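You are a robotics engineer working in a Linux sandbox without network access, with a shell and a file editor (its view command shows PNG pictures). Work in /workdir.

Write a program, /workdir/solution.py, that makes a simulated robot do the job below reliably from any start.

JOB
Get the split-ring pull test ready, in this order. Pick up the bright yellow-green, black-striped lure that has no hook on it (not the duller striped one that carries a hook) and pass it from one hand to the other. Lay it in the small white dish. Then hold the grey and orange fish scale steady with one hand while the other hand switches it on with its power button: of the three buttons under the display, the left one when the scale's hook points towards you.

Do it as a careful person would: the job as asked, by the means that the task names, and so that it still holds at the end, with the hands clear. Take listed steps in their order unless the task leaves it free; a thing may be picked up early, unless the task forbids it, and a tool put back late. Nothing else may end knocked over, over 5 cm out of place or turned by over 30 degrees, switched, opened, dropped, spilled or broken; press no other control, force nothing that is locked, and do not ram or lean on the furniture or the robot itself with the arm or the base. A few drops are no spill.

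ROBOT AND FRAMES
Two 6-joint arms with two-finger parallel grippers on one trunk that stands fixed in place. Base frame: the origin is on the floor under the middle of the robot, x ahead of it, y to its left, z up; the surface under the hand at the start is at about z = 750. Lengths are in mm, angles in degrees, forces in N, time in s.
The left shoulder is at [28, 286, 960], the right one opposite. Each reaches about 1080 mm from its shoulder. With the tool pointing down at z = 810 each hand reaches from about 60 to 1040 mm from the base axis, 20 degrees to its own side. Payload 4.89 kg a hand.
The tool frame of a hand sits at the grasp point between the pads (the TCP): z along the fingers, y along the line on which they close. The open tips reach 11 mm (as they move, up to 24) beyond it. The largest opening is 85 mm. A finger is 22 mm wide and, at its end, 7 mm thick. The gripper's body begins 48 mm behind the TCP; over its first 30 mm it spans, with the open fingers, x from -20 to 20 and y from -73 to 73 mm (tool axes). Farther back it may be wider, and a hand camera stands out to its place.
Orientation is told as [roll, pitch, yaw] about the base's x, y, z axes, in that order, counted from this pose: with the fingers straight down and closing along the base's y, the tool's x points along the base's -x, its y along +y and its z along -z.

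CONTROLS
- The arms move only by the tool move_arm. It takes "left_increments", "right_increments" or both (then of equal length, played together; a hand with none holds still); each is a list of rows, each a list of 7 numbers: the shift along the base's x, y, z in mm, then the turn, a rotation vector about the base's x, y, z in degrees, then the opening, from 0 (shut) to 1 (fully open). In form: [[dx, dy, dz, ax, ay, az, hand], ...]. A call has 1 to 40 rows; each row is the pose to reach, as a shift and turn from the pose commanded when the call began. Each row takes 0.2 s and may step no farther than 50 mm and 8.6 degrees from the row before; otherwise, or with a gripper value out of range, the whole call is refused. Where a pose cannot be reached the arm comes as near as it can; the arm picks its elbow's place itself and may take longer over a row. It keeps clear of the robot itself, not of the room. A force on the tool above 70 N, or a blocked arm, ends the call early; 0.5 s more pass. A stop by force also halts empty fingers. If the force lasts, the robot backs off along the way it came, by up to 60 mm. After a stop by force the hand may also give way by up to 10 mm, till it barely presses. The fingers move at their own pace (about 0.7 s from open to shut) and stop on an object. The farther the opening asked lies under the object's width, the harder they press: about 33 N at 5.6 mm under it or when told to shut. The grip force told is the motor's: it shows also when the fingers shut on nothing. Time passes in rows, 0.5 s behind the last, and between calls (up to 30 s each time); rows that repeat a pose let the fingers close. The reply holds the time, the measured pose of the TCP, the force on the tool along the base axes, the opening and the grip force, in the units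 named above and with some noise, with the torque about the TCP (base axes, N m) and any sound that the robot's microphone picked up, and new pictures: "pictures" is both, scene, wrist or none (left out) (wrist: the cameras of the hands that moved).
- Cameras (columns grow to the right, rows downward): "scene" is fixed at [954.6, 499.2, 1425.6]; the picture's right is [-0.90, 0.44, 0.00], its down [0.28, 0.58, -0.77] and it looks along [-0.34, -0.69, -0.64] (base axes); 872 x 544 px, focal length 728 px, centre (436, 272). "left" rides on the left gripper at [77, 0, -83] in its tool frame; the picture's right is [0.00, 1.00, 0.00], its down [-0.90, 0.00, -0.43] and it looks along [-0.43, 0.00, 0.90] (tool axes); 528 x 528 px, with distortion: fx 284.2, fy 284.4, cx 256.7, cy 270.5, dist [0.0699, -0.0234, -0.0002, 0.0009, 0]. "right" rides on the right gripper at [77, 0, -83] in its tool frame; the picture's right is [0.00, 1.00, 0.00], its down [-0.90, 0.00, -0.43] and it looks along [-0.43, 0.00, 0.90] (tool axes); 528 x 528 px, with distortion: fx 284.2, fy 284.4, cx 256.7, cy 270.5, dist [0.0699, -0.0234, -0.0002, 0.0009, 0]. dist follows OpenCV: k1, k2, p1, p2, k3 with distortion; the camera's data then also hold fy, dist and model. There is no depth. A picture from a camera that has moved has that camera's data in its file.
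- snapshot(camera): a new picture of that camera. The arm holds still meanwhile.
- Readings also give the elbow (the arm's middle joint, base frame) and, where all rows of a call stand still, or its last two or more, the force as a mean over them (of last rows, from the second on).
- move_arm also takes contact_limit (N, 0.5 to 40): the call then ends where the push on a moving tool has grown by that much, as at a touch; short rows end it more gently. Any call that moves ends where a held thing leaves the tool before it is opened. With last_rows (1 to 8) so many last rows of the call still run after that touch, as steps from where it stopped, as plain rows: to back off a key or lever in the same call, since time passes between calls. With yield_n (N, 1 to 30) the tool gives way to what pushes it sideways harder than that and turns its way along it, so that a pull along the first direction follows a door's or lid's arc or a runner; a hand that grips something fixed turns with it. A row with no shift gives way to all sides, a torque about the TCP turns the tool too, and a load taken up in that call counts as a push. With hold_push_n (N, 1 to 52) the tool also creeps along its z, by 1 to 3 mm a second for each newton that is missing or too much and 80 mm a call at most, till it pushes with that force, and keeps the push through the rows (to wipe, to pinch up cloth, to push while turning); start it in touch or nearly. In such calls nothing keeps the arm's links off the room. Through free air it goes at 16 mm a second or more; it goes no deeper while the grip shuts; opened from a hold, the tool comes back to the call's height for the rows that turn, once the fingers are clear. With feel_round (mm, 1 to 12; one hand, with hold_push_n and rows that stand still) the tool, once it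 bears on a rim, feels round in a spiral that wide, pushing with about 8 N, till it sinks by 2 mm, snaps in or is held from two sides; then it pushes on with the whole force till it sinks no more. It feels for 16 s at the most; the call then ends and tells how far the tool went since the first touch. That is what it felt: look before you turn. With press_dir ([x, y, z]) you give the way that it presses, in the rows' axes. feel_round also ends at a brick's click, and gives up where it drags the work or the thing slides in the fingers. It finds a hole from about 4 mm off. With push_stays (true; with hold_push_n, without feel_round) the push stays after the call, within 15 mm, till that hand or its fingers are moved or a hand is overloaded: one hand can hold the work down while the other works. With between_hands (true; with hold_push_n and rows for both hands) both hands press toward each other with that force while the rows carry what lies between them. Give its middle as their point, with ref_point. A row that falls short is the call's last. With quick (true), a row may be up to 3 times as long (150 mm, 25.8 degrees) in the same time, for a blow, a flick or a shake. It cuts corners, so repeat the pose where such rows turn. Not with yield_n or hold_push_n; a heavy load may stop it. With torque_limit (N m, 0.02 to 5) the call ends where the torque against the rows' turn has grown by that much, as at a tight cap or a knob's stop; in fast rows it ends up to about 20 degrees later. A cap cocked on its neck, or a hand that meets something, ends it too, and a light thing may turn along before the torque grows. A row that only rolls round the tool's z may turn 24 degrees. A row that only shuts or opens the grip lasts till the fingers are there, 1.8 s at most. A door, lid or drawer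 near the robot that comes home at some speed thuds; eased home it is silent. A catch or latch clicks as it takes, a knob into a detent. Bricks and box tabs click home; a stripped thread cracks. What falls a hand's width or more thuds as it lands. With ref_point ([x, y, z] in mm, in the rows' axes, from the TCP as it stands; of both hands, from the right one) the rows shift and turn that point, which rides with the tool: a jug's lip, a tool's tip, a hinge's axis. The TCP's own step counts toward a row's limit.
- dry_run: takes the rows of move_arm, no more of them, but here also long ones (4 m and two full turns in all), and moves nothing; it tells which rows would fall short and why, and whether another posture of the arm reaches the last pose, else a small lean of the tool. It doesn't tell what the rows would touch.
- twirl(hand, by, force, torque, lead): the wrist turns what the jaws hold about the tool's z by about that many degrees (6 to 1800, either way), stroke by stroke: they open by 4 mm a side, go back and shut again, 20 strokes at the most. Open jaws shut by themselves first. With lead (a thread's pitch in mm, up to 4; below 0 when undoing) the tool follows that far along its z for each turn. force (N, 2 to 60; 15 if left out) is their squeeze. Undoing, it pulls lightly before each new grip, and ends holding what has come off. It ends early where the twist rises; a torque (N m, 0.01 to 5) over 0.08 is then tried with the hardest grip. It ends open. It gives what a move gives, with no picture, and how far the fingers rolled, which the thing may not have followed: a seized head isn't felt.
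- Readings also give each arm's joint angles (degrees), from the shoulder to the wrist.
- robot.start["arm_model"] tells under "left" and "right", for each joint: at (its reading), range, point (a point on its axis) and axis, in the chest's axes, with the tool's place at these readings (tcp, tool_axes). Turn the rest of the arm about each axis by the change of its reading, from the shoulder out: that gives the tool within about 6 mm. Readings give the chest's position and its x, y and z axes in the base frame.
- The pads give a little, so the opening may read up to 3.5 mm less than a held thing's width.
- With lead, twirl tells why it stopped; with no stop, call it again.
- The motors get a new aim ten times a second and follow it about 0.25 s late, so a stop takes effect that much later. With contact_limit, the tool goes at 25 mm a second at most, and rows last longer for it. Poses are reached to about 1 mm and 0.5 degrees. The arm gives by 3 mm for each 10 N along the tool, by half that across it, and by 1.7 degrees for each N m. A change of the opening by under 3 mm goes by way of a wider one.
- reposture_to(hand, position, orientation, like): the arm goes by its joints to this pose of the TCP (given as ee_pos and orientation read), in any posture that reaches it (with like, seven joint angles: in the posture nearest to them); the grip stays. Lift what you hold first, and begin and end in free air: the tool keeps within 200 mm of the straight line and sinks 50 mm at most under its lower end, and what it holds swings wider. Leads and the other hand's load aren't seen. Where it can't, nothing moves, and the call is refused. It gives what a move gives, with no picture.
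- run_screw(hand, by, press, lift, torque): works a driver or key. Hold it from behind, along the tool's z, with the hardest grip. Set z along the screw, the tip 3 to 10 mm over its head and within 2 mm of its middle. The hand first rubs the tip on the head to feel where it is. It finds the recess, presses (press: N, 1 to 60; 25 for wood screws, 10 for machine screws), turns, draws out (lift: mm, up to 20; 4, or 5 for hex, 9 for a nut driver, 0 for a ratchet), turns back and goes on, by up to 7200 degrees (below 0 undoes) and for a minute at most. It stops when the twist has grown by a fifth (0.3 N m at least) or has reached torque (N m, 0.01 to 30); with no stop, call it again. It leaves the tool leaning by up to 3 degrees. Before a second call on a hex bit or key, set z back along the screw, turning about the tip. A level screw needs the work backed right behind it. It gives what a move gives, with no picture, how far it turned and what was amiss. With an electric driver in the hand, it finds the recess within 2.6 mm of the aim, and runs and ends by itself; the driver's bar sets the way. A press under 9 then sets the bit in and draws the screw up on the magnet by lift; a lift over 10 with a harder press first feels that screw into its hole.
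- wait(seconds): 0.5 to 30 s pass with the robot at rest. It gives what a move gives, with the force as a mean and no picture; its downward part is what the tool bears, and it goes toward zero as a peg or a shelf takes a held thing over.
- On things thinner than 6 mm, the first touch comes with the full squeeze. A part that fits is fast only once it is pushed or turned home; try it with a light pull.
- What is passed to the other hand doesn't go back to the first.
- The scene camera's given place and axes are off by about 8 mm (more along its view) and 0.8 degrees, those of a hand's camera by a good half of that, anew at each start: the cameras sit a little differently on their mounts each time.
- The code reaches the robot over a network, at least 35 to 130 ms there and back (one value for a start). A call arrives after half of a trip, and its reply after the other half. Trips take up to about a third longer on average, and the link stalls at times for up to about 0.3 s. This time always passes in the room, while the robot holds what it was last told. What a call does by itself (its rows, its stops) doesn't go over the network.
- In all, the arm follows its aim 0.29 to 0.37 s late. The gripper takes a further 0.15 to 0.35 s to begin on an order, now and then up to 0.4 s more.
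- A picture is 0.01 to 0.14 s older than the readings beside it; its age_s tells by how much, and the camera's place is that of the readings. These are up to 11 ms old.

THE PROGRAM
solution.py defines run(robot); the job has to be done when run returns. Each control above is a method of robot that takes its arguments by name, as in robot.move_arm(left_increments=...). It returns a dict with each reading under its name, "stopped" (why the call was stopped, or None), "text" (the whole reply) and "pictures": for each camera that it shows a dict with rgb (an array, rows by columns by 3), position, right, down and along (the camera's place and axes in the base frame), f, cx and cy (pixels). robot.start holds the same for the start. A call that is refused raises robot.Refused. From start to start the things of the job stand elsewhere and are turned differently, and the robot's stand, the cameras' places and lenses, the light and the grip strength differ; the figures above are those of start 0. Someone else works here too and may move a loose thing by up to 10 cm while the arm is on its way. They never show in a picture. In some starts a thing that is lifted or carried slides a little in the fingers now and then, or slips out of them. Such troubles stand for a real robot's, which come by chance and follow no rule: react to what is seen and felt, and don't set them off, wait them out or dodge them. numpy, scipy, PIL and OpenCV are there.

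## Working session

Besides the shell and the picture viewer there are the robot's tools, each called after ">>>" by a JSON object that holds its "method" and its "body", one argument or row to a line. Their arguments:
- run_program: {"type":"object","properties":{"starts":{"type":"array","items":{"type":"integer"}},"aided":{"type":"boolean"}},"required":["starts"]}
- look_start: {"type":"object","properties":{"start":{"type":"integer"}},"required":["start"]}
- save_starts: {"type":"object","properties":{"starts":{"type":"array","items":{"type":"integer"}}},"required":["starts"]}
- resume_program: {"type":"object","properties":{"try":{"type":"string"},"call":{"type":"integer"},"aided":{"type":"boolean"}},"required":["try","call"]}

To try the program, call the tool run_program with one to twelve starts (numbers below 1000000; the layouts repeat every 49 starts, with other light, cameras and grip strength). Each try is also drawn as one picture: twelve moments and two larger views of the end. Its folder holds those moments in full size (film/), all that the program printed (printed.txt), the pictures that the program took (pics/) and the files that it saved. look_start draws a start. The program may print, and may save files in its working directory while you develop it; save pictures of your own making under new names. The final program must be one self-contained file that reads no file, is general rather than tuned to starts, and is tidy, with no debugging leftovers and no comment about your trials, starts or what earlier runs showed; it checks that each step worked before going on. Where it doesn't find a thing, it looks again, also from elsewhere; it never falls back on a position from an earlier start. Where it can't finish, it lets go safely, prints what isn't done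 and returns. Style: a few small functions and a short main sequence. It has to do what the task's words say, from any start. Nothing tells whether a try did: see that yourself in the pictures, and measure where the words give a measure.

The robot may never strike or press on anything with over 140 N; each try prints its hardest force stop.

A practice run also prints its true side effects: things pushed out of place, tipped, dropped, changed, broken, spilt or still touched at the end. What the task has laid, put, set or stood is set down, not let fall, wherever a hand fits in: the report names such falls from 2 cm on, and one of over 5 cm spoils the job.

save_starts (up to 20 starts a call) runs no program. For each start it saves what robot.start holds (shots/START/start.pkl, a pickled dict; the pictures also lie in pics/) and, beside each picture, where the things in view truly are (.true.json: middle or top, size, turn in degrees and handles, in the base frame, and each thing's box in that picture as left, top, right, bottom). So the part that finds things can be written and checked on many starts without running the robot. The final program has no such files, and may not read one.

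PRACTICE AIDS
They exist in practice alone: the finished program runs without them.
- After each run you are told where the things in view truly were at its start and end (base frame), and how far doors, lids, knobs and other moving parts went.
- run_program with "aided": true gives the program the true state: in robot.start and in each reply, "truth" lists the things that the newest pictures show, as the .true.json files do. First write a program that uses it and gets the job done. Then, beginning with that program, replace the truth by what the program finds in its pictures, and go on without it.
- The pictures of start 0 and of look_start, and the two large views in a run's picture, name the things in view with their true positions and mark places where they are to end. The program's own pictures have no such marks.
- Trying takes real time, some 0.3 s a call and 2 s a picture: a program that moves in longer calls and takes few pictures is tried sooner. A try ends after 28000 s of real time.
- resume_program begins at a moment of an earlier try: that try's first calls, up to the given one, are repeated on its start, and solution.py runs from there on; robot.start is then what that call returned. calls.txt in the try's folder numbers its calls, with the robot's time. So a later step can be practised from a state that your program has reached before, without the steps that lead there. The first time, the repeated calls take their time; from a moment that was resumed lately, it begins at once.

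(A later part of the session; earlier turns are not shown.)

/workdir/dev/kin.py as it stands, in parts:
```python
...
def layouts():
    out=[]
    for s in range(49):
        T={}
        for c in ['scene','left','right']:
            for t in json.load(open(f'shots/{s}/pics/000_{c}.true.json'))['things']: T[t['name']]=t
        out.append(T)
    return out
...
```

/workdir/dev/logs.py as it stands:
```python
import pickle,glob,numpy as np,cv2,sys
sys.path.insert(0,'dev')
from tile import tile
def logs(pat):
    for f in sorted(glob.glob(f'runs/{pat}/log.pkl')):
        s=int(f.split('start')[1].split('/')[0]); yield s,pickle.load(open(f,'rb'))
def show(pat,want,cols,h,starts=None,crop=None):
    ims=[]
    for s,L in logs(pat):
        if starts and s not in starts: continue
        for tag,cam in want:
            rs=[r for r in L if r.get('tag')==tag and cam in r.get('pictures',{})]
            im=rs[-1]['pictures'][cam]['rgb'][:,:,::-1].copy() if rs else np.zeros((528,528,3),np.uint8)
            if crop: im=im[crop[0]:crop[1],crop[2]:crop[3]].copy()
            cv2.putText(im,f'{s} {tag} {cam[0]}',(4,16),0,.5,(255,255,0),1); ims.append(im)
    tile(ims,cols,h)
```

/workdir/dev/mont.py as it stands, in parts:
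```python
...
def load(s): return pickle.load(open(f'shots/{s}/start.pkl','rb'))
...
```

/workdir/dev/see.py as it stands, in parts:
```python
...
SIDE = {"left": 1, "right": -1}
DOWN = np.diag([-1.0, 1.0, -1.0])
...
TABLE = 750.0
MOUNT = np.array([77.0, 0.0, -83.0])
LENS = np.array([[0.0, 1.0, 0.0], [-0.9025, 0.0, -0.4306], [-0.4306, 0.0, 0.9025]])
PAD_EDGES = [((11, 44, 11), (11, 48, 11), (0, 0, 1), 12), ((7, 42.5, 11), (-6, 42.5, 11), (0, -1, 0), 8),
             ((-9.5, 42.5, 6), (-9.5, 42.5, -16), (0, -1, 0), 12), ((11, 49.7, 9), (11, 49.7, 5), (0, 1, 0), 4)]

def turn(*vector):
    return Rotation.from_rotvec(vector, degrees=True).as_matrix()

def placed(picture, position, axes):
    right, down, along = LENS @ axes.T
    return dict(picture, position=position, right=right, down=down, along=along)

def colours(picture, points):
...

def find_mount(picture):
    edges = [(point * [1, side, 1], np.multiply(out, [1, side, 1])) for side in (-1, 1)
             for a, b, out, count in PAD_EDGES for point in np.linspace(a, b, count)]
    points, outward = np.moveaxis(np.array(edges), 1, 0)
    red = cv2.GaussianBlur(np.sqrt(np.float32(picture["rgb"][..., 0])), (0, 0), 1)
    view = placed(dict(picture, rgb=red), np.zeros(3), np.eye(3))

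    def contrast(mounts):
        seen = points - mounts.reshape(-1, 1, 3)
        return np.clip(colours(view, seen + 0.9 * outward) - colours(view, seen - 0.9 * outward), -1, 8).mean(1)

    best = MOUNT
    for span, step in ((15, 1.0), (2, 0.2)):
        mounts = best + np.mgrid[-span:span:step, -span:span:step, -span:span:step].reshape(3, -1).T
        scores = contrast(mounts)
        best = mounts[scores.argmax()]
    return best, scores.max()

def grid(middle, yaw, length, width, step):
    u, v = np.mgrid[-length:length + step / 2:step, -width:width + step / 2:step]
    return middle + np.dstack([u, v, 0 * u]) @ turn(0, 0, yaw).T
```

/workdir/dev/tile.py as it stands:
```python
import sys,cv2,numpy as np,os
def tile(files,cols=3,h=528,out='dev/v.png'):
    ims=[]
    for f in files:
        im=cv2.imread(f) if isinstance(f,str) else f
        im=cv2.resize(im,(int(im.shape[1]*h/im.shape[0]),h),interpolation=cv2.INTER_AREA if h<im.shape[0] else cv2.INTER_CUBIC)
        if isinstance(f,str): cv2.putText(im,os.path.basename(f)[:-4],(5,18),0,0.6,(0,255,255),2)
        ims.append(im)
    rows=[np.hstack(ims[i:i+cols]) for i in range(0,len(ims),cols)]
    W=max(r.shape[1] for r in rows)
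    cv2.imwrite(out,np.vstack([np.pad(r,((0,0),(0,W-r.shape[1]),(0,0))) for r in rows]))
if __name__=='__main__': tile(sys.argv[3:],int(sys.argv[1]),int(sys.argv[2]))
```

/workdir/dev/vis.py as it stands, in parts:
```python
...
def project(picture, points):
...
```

View /workdir/dev/v.png

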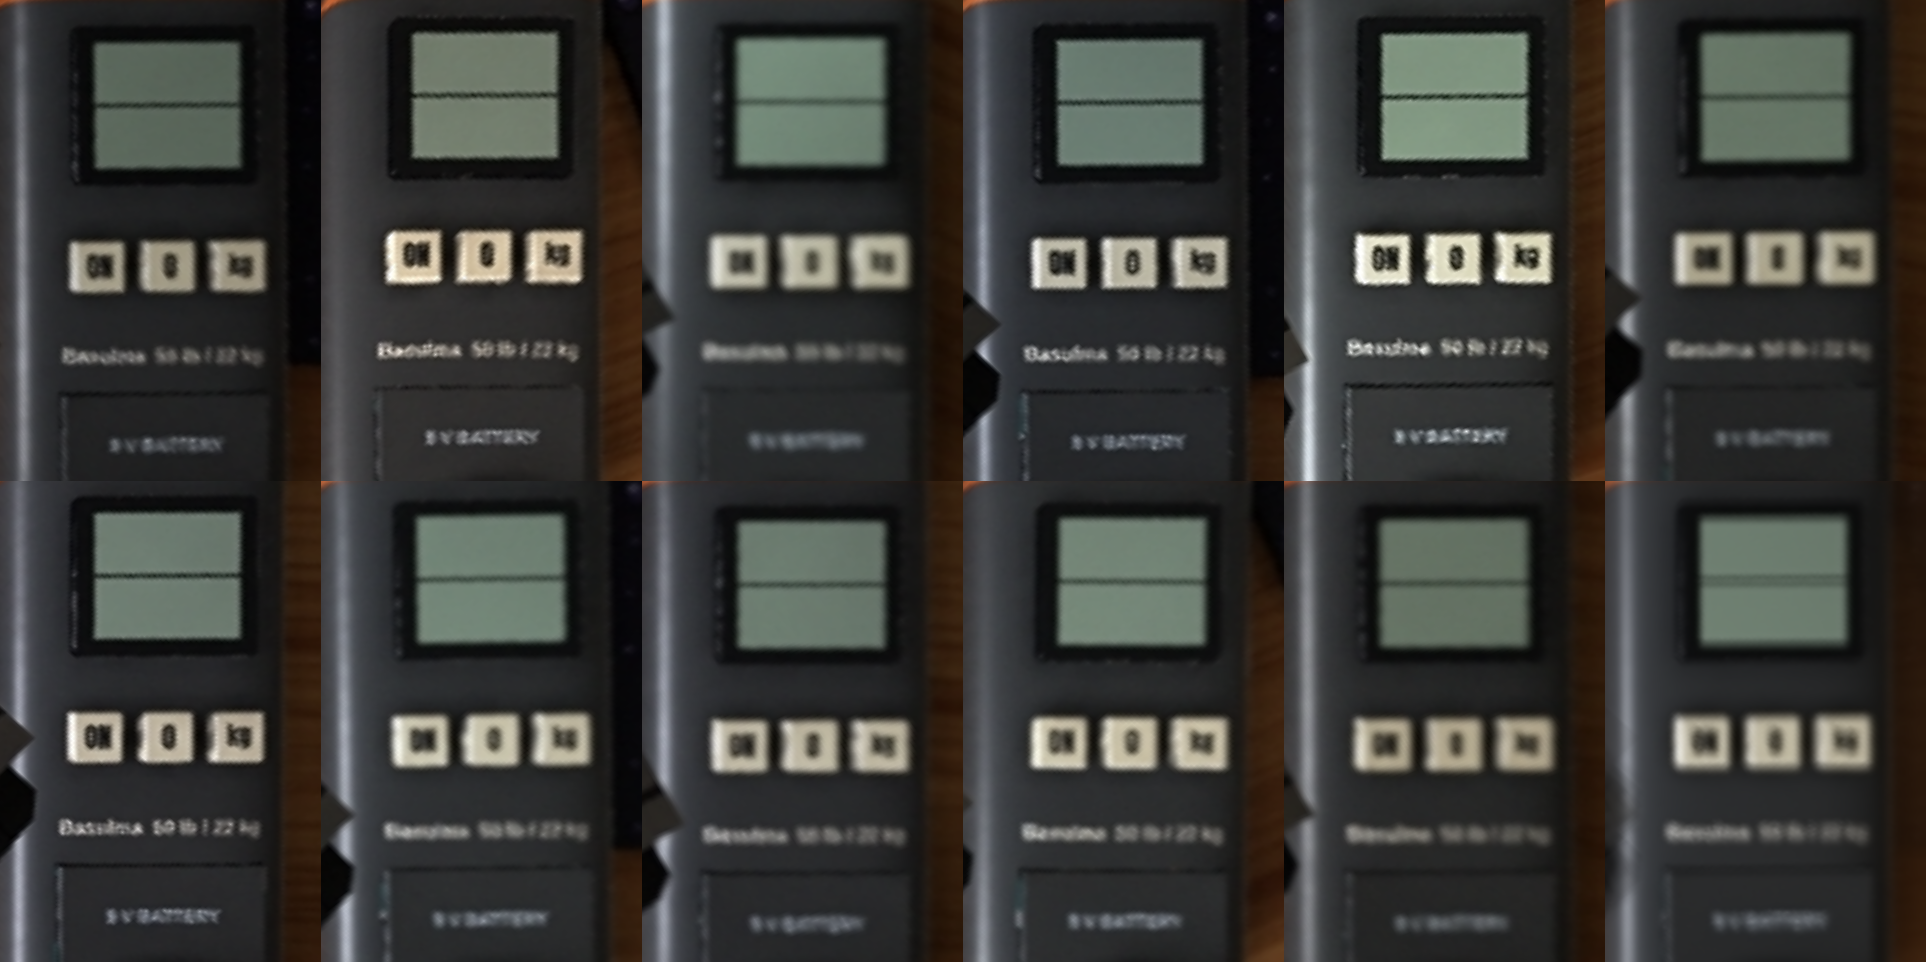

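```bash
cd /workdir; python3 - <<'E'
s=open('dev/see.py').read()
s=s.replace('''red = cv2.GaussianBlur(np.sqrt(np.float32(picture["rgb"][..., 0])), (0, 0), 1)''','''red = cv2.GaussianBlur(np.sqrt(np.float32(picture["rgb"])) @ np.float32([1, 0, -K]), (0, 0), 1)''').replace("def find_mount(picture):","def find_mount(picture,K=0.7):").replace("((15, 1.0), (2, 0.2))","((15, 1.0), (3, 0.2))").replace("-1, 8)","-1, 4)")
open('dev/see.py','w').write(s)
E
cat > dev/b9.py <<'E'
import sys; sys.path.insert(0,'dev')
from logs import *
from see import *
np.set_printoptions(precision=1,suppress=True,linewidth=200)
for s,L in logs('009*'):
    d=pickle.load(open(f'shots/{s}/start.pkl','rb')); o=[]
    r=[r for r in L if r.get('tag')=='over850'][0]
    for K in(0.7,1):
        a,c=find_mount(d['pictures']['left'],K); b,c2=find_mount(r['pictures']['left'],K); o+=[a-MOUNT,round(float(c),1),b-a,round(float(c2),1),'|']
    bias=[]
    for r in L:
        if 'left' in r.get('pictures',{}):
            R=Rotation.from_euler('xyz',r['left_orientation'],degrees=True).as_matrix()@DOWN
            bias.append(r['left_ee_pos']+R@MOUNT-r['pictures']['left']['position'])
    print(s,*o,np.mean(bias,0),np.std(bias,0))
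E
python3 dev/b9.py
```

```text
1 [ 6.2 -1.   3. ] 2.3 [ 0.6  0.4 -0.2] 1.2 | [ 6.2 -1.2  3.4] 2.0 [0.6 0.4 0. ] 0.9 | [ 0.   0.9 -0.2] [0.2 0.1 0.2]
17 [ 0.2 -3.2  3.2] 3.7 [-0.2  0.  -0.4] 3.4 | [ 0.2 -3.4  3.2] 3.3 [-0.4  0.  -0.2] 3.5 | [-0.2  1.1 -0.1] [0.2 0.2 0.1]
2 [-2.2  2.8 -1. ] 3.0 [-1.   0.   0.2] 2.7 | [-2.   2.6 -0.8] 2.5 [-1.6  0.2  0.8] 2.8 | [ 0.7 -0.1 -0.1] [0.2 0.1 0.2]
21 [ 2.8  2.  -7.4] 3.3 [-0.2  0.2 -0.4] 3.0 | [ 3.  2. -7.] 2.6 [-1.   0.4  0.4] 3.1 | [-0.9  0.1 -0.2] [0.1 0.2 0.1]
26 [ 4.8 -3.2  0.4] 2.8 [ 3.   1.8 -3.8] 1.4 | [ 4.6 -3.4  1. ] 2.4 [ 0.8  0.6 -0.2] 1.1 | [ 0.8  0.3 -0. ] [0.1 0.2 0.2]
28 [-3.6  0.8  3. ] 3.4 [ 0.  -0.2 -0.2] 2.8 | [-3.6  0.6  3.4] 2.9 [-0.4 -0.2  0. ] 2.1 | [ 0.2 -0.9 -0.1] [0.2 0.1 0.1]
32 [-4.   2.4  6.6] 3.0 [ 0.   0.2 -0.2] 3.3 | [-4.   2.2  6.4] 2.1 [-0.6  0.6  0.6] 2.3 | [ 0.2  0.7 -0.1] [0.2 0.2 0.1]
37 [ 5.8 -0.8 -2. ] 3.6 [-0.4  0.2  0.2] 3.0 | [ 5.8 -0.8 -1.6] 2.9 [-0.6  0.   0.8] 2.1 | [ 0.7  0.4 -0.2] [0.1 0.1 0.3]
4 [ 0.  -2.2 -3.2] 1.8 [ 3.4  2.2 -5. ] 0.9 | [-0.2 -2.4 -3. ] 1.7 [ 4.6  2.8 -5.6] 0.6 | [-0.7  0.3 -0.1] [0.3 0.2 0.1]
44 [3.4 3.2 2.6] 3.4 [ 0.6 -0.2 -0.6] 1.0 | [3.2 3.  3. ] 2.6 [-1.2  1.   1.6] 1.2 | [-0.7 -0.2 -0.2] [0.1 0.2 0.1]
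47 [ 2.2 -1.2 -0.8] 2.7 [-0.8 -0.2 -0.4] 2.0 | [ 2.  -1.4 -0.4] 2.3 [-0.8 -0.2  0.2] 2.1 | [-0.9 -0.  -0.1] [0.2 0.2 0.1]
7 [ 0.4 -0.8 -0.2] 3.5 [-1.8 -1.2  3.2] 1.2 | [ 0.4 -1.   0.2] 2.9 [ 0.8  0.4 -0.2] 0.8 | [-0.5  0.7 -0.1] [0.1 0.2 0.2]
```

```bash
cd /workdir; cat >> dev/see.py <<'E'

FACE_TOP = TABLE + 30.5
def scale_face(step):
    u, v, _ = np.moveaxis(grid(np.zeros(3), 0, 60, 28, step), -1, 0)
    def patch(at_u, at_v, half_u, half_v):
        return np.clip((half_u - abs(u - at_u)) / step + 0.5, 0, 1) * np.clip((half_v - abs(v - at_v)) / step + 0.5, 0, 1)
    face = 4 * patch(33.8, 0, 16, 18.3) - patch(33.8, 0, 20, 22.3) + sum(4 * patch(-6.5, at, 6.5, 7) for at in (-17.5, 0, 17.5))
    return np.float32(face[u[:, 0] >= -20]), -20

def match_face(picture, middle, yaws, span, step):
    face, _ = scale_face(step)
    best = (-1,)
    for yaw in yaws:
        points = grid(middle, yaw, span + 60, span + 28, step)
        scores = cv2.matchTemplate(np.sqrt(colours(picture, points)[..., 1] + 10), face, cv2.TM_CCOEFF_NORMED)
        row, column = np.unravel_index(scores.argmax(), scores.shape)
        if scores.max() > best[0]:
            best = scores.max(), points[row + int(20 / step), column + int(28 / step)], yaw
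    return best

def find_scale(picture, near, span):
    score, middle, yaw = match_face(picture, np.r_[near[:2], FACE_TOP], np.arange(-180, 180, 10), span, 2)
    s0=score
    score, middle, yaw = match_face(picture, middle, yaw + np.arange(-8, 8.1, 0.5), 10, 0.5)
    return middle, yaw, score, s0

def find_dish(picture, near, span):
    step=2
    points = grid(np.r_[near[:2], TABLE + 24], 0, span+70, span+70, step)
    rgb = cv2.GaussianBlur(colours(picture, points), (0, 0), 0.7)
    white = rgb.min(2) / (rgb.max(2) + 25)
    scores = np.zeros(white.shape)
    for angle in np.arange(0, 360, 7.5):
        inner, outer = (np.roll(white, np.round(turn(0, 0, angle)[:2, 0] * radius / step).astype(int), (0, 1)) for radius in (50, 60))
        scores += np.clip((inner - outer) / 0.3, 0, 1) / 48
    scores = cv2.GaussianBlur(scores, (0, 0), 1)
    b=np.unravel_index(scores.argmax(), scores.shape)
    far=np.linalg.norm(points-points[b],axis=2)>70
    return points[b], scores.max(), scores[far].max()

def lime(rgb):
    red, green, blue = np.moveaxis(rgb, -1, 0)
    return np.minimum(green - 0.8 * red, (green - 2 * blue) / 2) / (green + 20)

def lure_blobs(picture, near, span, height=TABLE+6.5,thr=0.1):
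    points = grid(np.r_[near[:2], height], 0, span, span, 1)
    rgb=colours(picture, points)
    mask = lime(cv2.GaussianBlur(rgb,(0,0),.7)) > thr
    closed = cv2.morphologyEx(np.uint8(mask), cv2.MORPH_CLOSE, cv2.getStructuringElement(cv2.MORPH_ELLIPSE, (11, 11)))
    count, labels = cv2.connectedComponents(closed)
    out=[]
    for label in np.flatnonzero(np.bincount(labels.ravel())>30)[1:]:
        body = points[labels == label]
        mean = body.mean(0)
        axis = np.linalg.svd(body - mean, full_matrices=False)[2][0]
        along = (body - mean) @ axis
        if (along ** 3).sum() > 0: axis, along = -axis, -along
        c=rgb[(labels==label)&mask]
        out.append(dict(n=len(body),k=len(c),mean=mean,nose=mean+axis*along.max(),length=np.ptp(along),yaw=np.degrees(np.arctan2(axis[1],axis[0])),skew=(along**3).mean()/along.std()**3,col=np.percentile(c,75,axis=0),lime=np.median(lime(c))))
    return out
E
cat > dev/c1.py <<'E'
import sys; sys.path.insert(0,'dev')
from logs import *
from see import *
import kin,time
np.set_printoptions(precision=0,suppress=True,linewidth=200)
wrap=lambda a:(a+180)%360-180
t0=time.time()
for s,T in enumerate(kin.layouts()):
    p=pickle.load(open(f'shots/{s}/start.pkl','rb'))['pictures']['scene']
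    m,yaw,sc,s0=find_scale(p,np.array([900,0.]),300); S=T['fish scale']
    d,c,c2=find_dish(p,np.array([700,-50.]),450)
    o=f"{s:2d} scale {(m-S['centre'])[:2]} {wrap(yaw-S['yaw']-90):4.1f} {sc:.2f} {s0:.2f} dish {(d-T['trinket dish']['centre'])[:2]} {c:.2f} {c2:.2f}"
    for b in sorted(lure_blobs(p,np.array([750,50.]),500),key=lambda b:-b['k'])[:3]:
        e=np.linalg.norm(b['mean']-T['lime lure']['centre'])
        o+=(f" LURE {wrap(b['yaw']-T['lime lure']['yaw']-180):.0f}" if e<40 else f" | {b['mean'][:2]}")+f" {b['k']}/{b['n']} l{b['length']:.0f} {b['col']} {b['lime']:.2f}"
    print(o)
print((time.time()-t0)/49)
E
python3 dev/c1.py
```

```text
 0 scale [ -8. -13.]  0.5 0.92 0.91 dish [  0. -14.] 0.93 0.49 LURE 0 427/510 l60 [237. 229.  64.] 0.16
 1 scale [21. -7.] -0.5 0.83 0.79 dish [32. -5.] 0.97 0.39 LURE -2 229/357 l52 [127. 140.  43.] 0.18
 2 scale [4. 6.] -0.5 0.89 0.75 dish [4. 5.] 0.98 0.46 LURE -0 512/672 l64 [156. 204.  54.] 0.16
 3 scale [-3. -2.] -0.5 0.93 0.83 dish [-5.  0.] 0.98 0.49 LURE -4 448/493 l57 [150. 182.  55.] 0.19
 4 scale [ 8. 10.] -1.5 0.81 0.75 dish [11. 16.] 0.98 0.42 LURE -6 363/523 l57 [141. 140.  40.] 0.15
 5 scale [-3. -4.] -1.0 0.82 0.77 dish [4. 1.] 0.99 0.40 LURE -4 453/483 l55 [146. 151.  38.] 0.18 | [970. 204.] 23/52 l13 [32. 32.  7.] 0.14
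 6 scale [ -9. -10.] -1.5 0.57 0.48 dish [ -6. -13.] 0.98 0.43 LURE -0 154/191 l33 [182. 196.  66.] 0.14
 7 scale [ -8. -13.] -0.5 0.91 0.91 dish [ -8. -12.] 0.99 0.43 LURE -1 443/510 l57 [204. 207.  68.] 0.16
 8 scale [-23. -14.]  0.0 0.82 0.81 dish [-45. -20.] 0.74 0.47 LURE -3 580/704 l65 [172. 196.  57.] 0.18
 9 scale [-16. -13.] -0.5 0.87 0.78 dish [-21. -14.] 0.94 0.52 LURE 2 419/569 l51 [102. 122.  33.] 0.17
10 scale [-5.  2.] -1.0 0.91 0.89 dish [-2.  8.] 0.99 0.58 LURE -1 442/519 l47 [195. 194.  53.] 0.16 | [1017.  223.] 17/31 l11 [24. 28.  5.] 0.13
11 scale [ -6. -12.] -0.5 0.53 0.49 dish [  2. -14.] 0.98 0.43 LURE -0 143/216 l37 [176. 178.  66.] 0.13
12 scale [1. 1.] -1.0 0.65 0.55 dish [8. 2.] 0.98 0.46 LURE -4 418/568 l53 [77. 97. 24.] 0.19
13 scale [10. -9.]  0.5 0.91 0.90 dish [ 15. -10.] 0.99 0.37 LURE -171 646/726 l66 [108. 140.  45.] 0.18
14 scale [12. 14.] -2.5 0.56 0.48 dish [ 6. 16.] 0.98 0.38 LURE -5 119/190 l37 [153. 148.  51.] 0.14
15 scale [ 3. -9.] -2.0 0.68 0.61 dish [ 4. -5.] 0.98 0.37 LURE 1 102/159 l25 [141. 140.  43.] 0.16
16 scale [5. 7.] -0.5 0.80 0.74 dish [ 6. 14.] 0.99 0.43 LURE 4 136/248 l47 [ 98. 110.  32.] 0.17
17 scale [3. 4.]  0.0 0.91 0.91 dish [-2. -2.] 0.95 0.44 LURE 2 735/811 l66 [105. 138.  42.] 0.18
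18 scale [5. 6.]  0.5 0.89 0.85 dish [10.  4.] 0.95 0.39 LURE -173 439/567 l62 [119. 140.  44.] 0.18
19 scale [-11.  19.] -0.5 0.91 0.89 dish [-6. 25.] 0.98 0.39 LURE -4 452/537 l59 [175. 177.  56.] 0.17
20 scale [ -5. -20.] -1.5 0.57 0.53 dish [  0. -16.] 0.95 0.42 LURE 5 143/196 l30 [26. 33.  7.] 0.16
21 scale [-5. -2.]  0.0 0.90 0.87 dish [-9. -1.] 0.98 0.39 LURE -1 570/671 l61 [122. 150.  45.] 0.19
22 scale [ 2. 22.] -1.0 0.94 0.93 dish [ 3. 29.] 0.94 0.52 LURE -3 452/506 l59 [169. 188.  61.] 0.18
23 scale [ 1. 10.]  0.0 0.89 0.86 dish [ 3. 11.] 0.95 0.37 LURE -2 253/359 l49 [ 90. 100.  31.] 0.17
24 scale [ 1. 20.] -1.5 0.71 0.66 dish [ 1. 14.] 0.98 0.36 LURE -178 165/213 l55 [103. 108.  33.] 0.15 | [1026.  331.] 38/67 l21 [31. 33.  7.] 0.14
25 scale [-15.   2.]  0.0 0.91 0.87 dish [-13.   6.] 0.97 0.39 LURE -5 408/438 l56 [171. 184.  62.] 0.17
26 scale [-3.  0.] -2.0 0.63 0.59 dish [-1.  3.] 0.99 0.45 LURE 176 418/528 l60 [142. 144.  42.] 0.18
27 scale [17. -1.] -0.5 0.92 0.88 dish [19.  1.] 0.99 0.43 LURE -6 326/403 l48 [214. 209.  66.] 0.15
28 scale [-11.  -1.] -0.5 0.81 0.70 dish [-12.   0.] 0.99 0.40 LURE -2 278/350 l45 [163. 170.  59.] 0.15
29 scale [ -6. -17.]  0.5 0.91 0.88 dish [-15. -22.] 0.88 0.42 LURE 2 430/484 l55 [251. 247.  67.] 0.17
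30 scale [-4. -1.]  0.5 0.93 0.91 dish [ 2. -5.] 0.98 0.43 LURE -2 296/381 l52 [181. 191.  50.] 0.17
31 scale [-2.  8.] -1.0 0.88 0.79 dish [-2. 16.] 0.97 0.39 LURE -2 191/247 l38 [152. 156.  51.] 0.14
32 scale [-7. -1.] -1.0 0.71 0.69 dish [-7. -3.] 0.99 0.37 LURE 5 293/356 l50 [ 84. 111.  30.] 0.20 | [1066.  253.] 32/70 l27 [36. 36.  6.] 0.14
33 scale [-12.  -8.] -1.5 0.59 0.52 dish [-9. -7.] 0.97 0.40 LURE -6 301/319 l45 [73. 87. 23.] 0.18
34 scale [-23.  -6.] -1.0 0.81 0.74 dish [-32.  -6.] 0.98 0.38 LURE 6 169/252 l45 [160. 168.  54.] 0.16
35 scale [-16.  15.]  0.5 0.69 0.64 dish [-21.  15.] 0.98 0.39 LURE 6 186/241 l37 [153. 160.  50.] 0.17
36 scale [  9. -19.] -0.5 0.65 0.61 dish [ 18. -23.] 0.97 0.40 LURE 1 66/117 l25 [171. 165.  55.] 0.12
37 scale [-7. -2.]  0.0 0.92 0.89 dish [-8. -3.] 0.97 0.51 LURE -2 439/512 l63 [156. 175.  52.] 0.18
38 scale [ 7. 11.] -1.0 0.84 0.82 dish [22. 23.] 0.94 0.41 LURE -2 281/454 l45 [200. 193.  53.] 0.17
39 scale [16. -4.]  1.0 0.80 0.76 dish [32. -2.] 0.95 0.49 LURE 7 482/572 l59 [109. 131.  41.] 0.18
40 scale [ 6. -5.] -1.5 0.59 0.50 dish [ 6. -4.] 0.98 0.48 LURE -3 175/296 l46 [164. 163.  57.] 0.14
41 scale [-1. 13.]  0.5 0.88 0.87 dish [ 2. 14.] 0.99 0.40 LURE 5 381/565 l61 [127. 159.  49.] 0.17
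42 scale [5. 1.] -0.5 0.86 0.82 dish [12.  5.] 0.99 0.42 LURE -5 312/344 l45 [125. 144.  46.] 0.18 | [1029.  313.] 22/39 l13 [23. 25.  5.] 0.13
43 scale [-4. -6.] -0.5 0.83 0.80 dish [ 2. -2.] 0.97 0.46 LURE -4 214/352 l53 [48. 65. 14.] 0.17
44 scale [-4. -3.] -2.0 0.92 0.86 dish [2. 3.] 0.99 0.44 LURE -2 553/634 l60 [208. 212.  62.] 0.18
45 scale [-19.  -1.]  0.0 0.85 0.83 dish [-23.  -5.] 0.97 0.39 LURE -174 132/149 l20 [206. 203.  72.] 0.15 | [1052.  310.] 52/101 l30 [32. 34.  9.] 0.13
46 scale [-4.  6.]  0.0 0.73 0.64 dish [1. 5.] 0.98 0.39 LURE -3 208/265 l39 [188. 188.  65.] 0.14
47 scale [ 6. 10.] -1.0 0.86 0.77 dish [15. 12.] 0.98 0.50 LURE 5 548/800 l52 [59. 91. 24.] 0.17
48 scale [ 2. -5.]  0.0 0.86 0.81 dish [ 4. -3.] 0.89 0.48 LURE 0 569/960 l65 [128. 185.  54.] 0.17
1.6290485664289824
```

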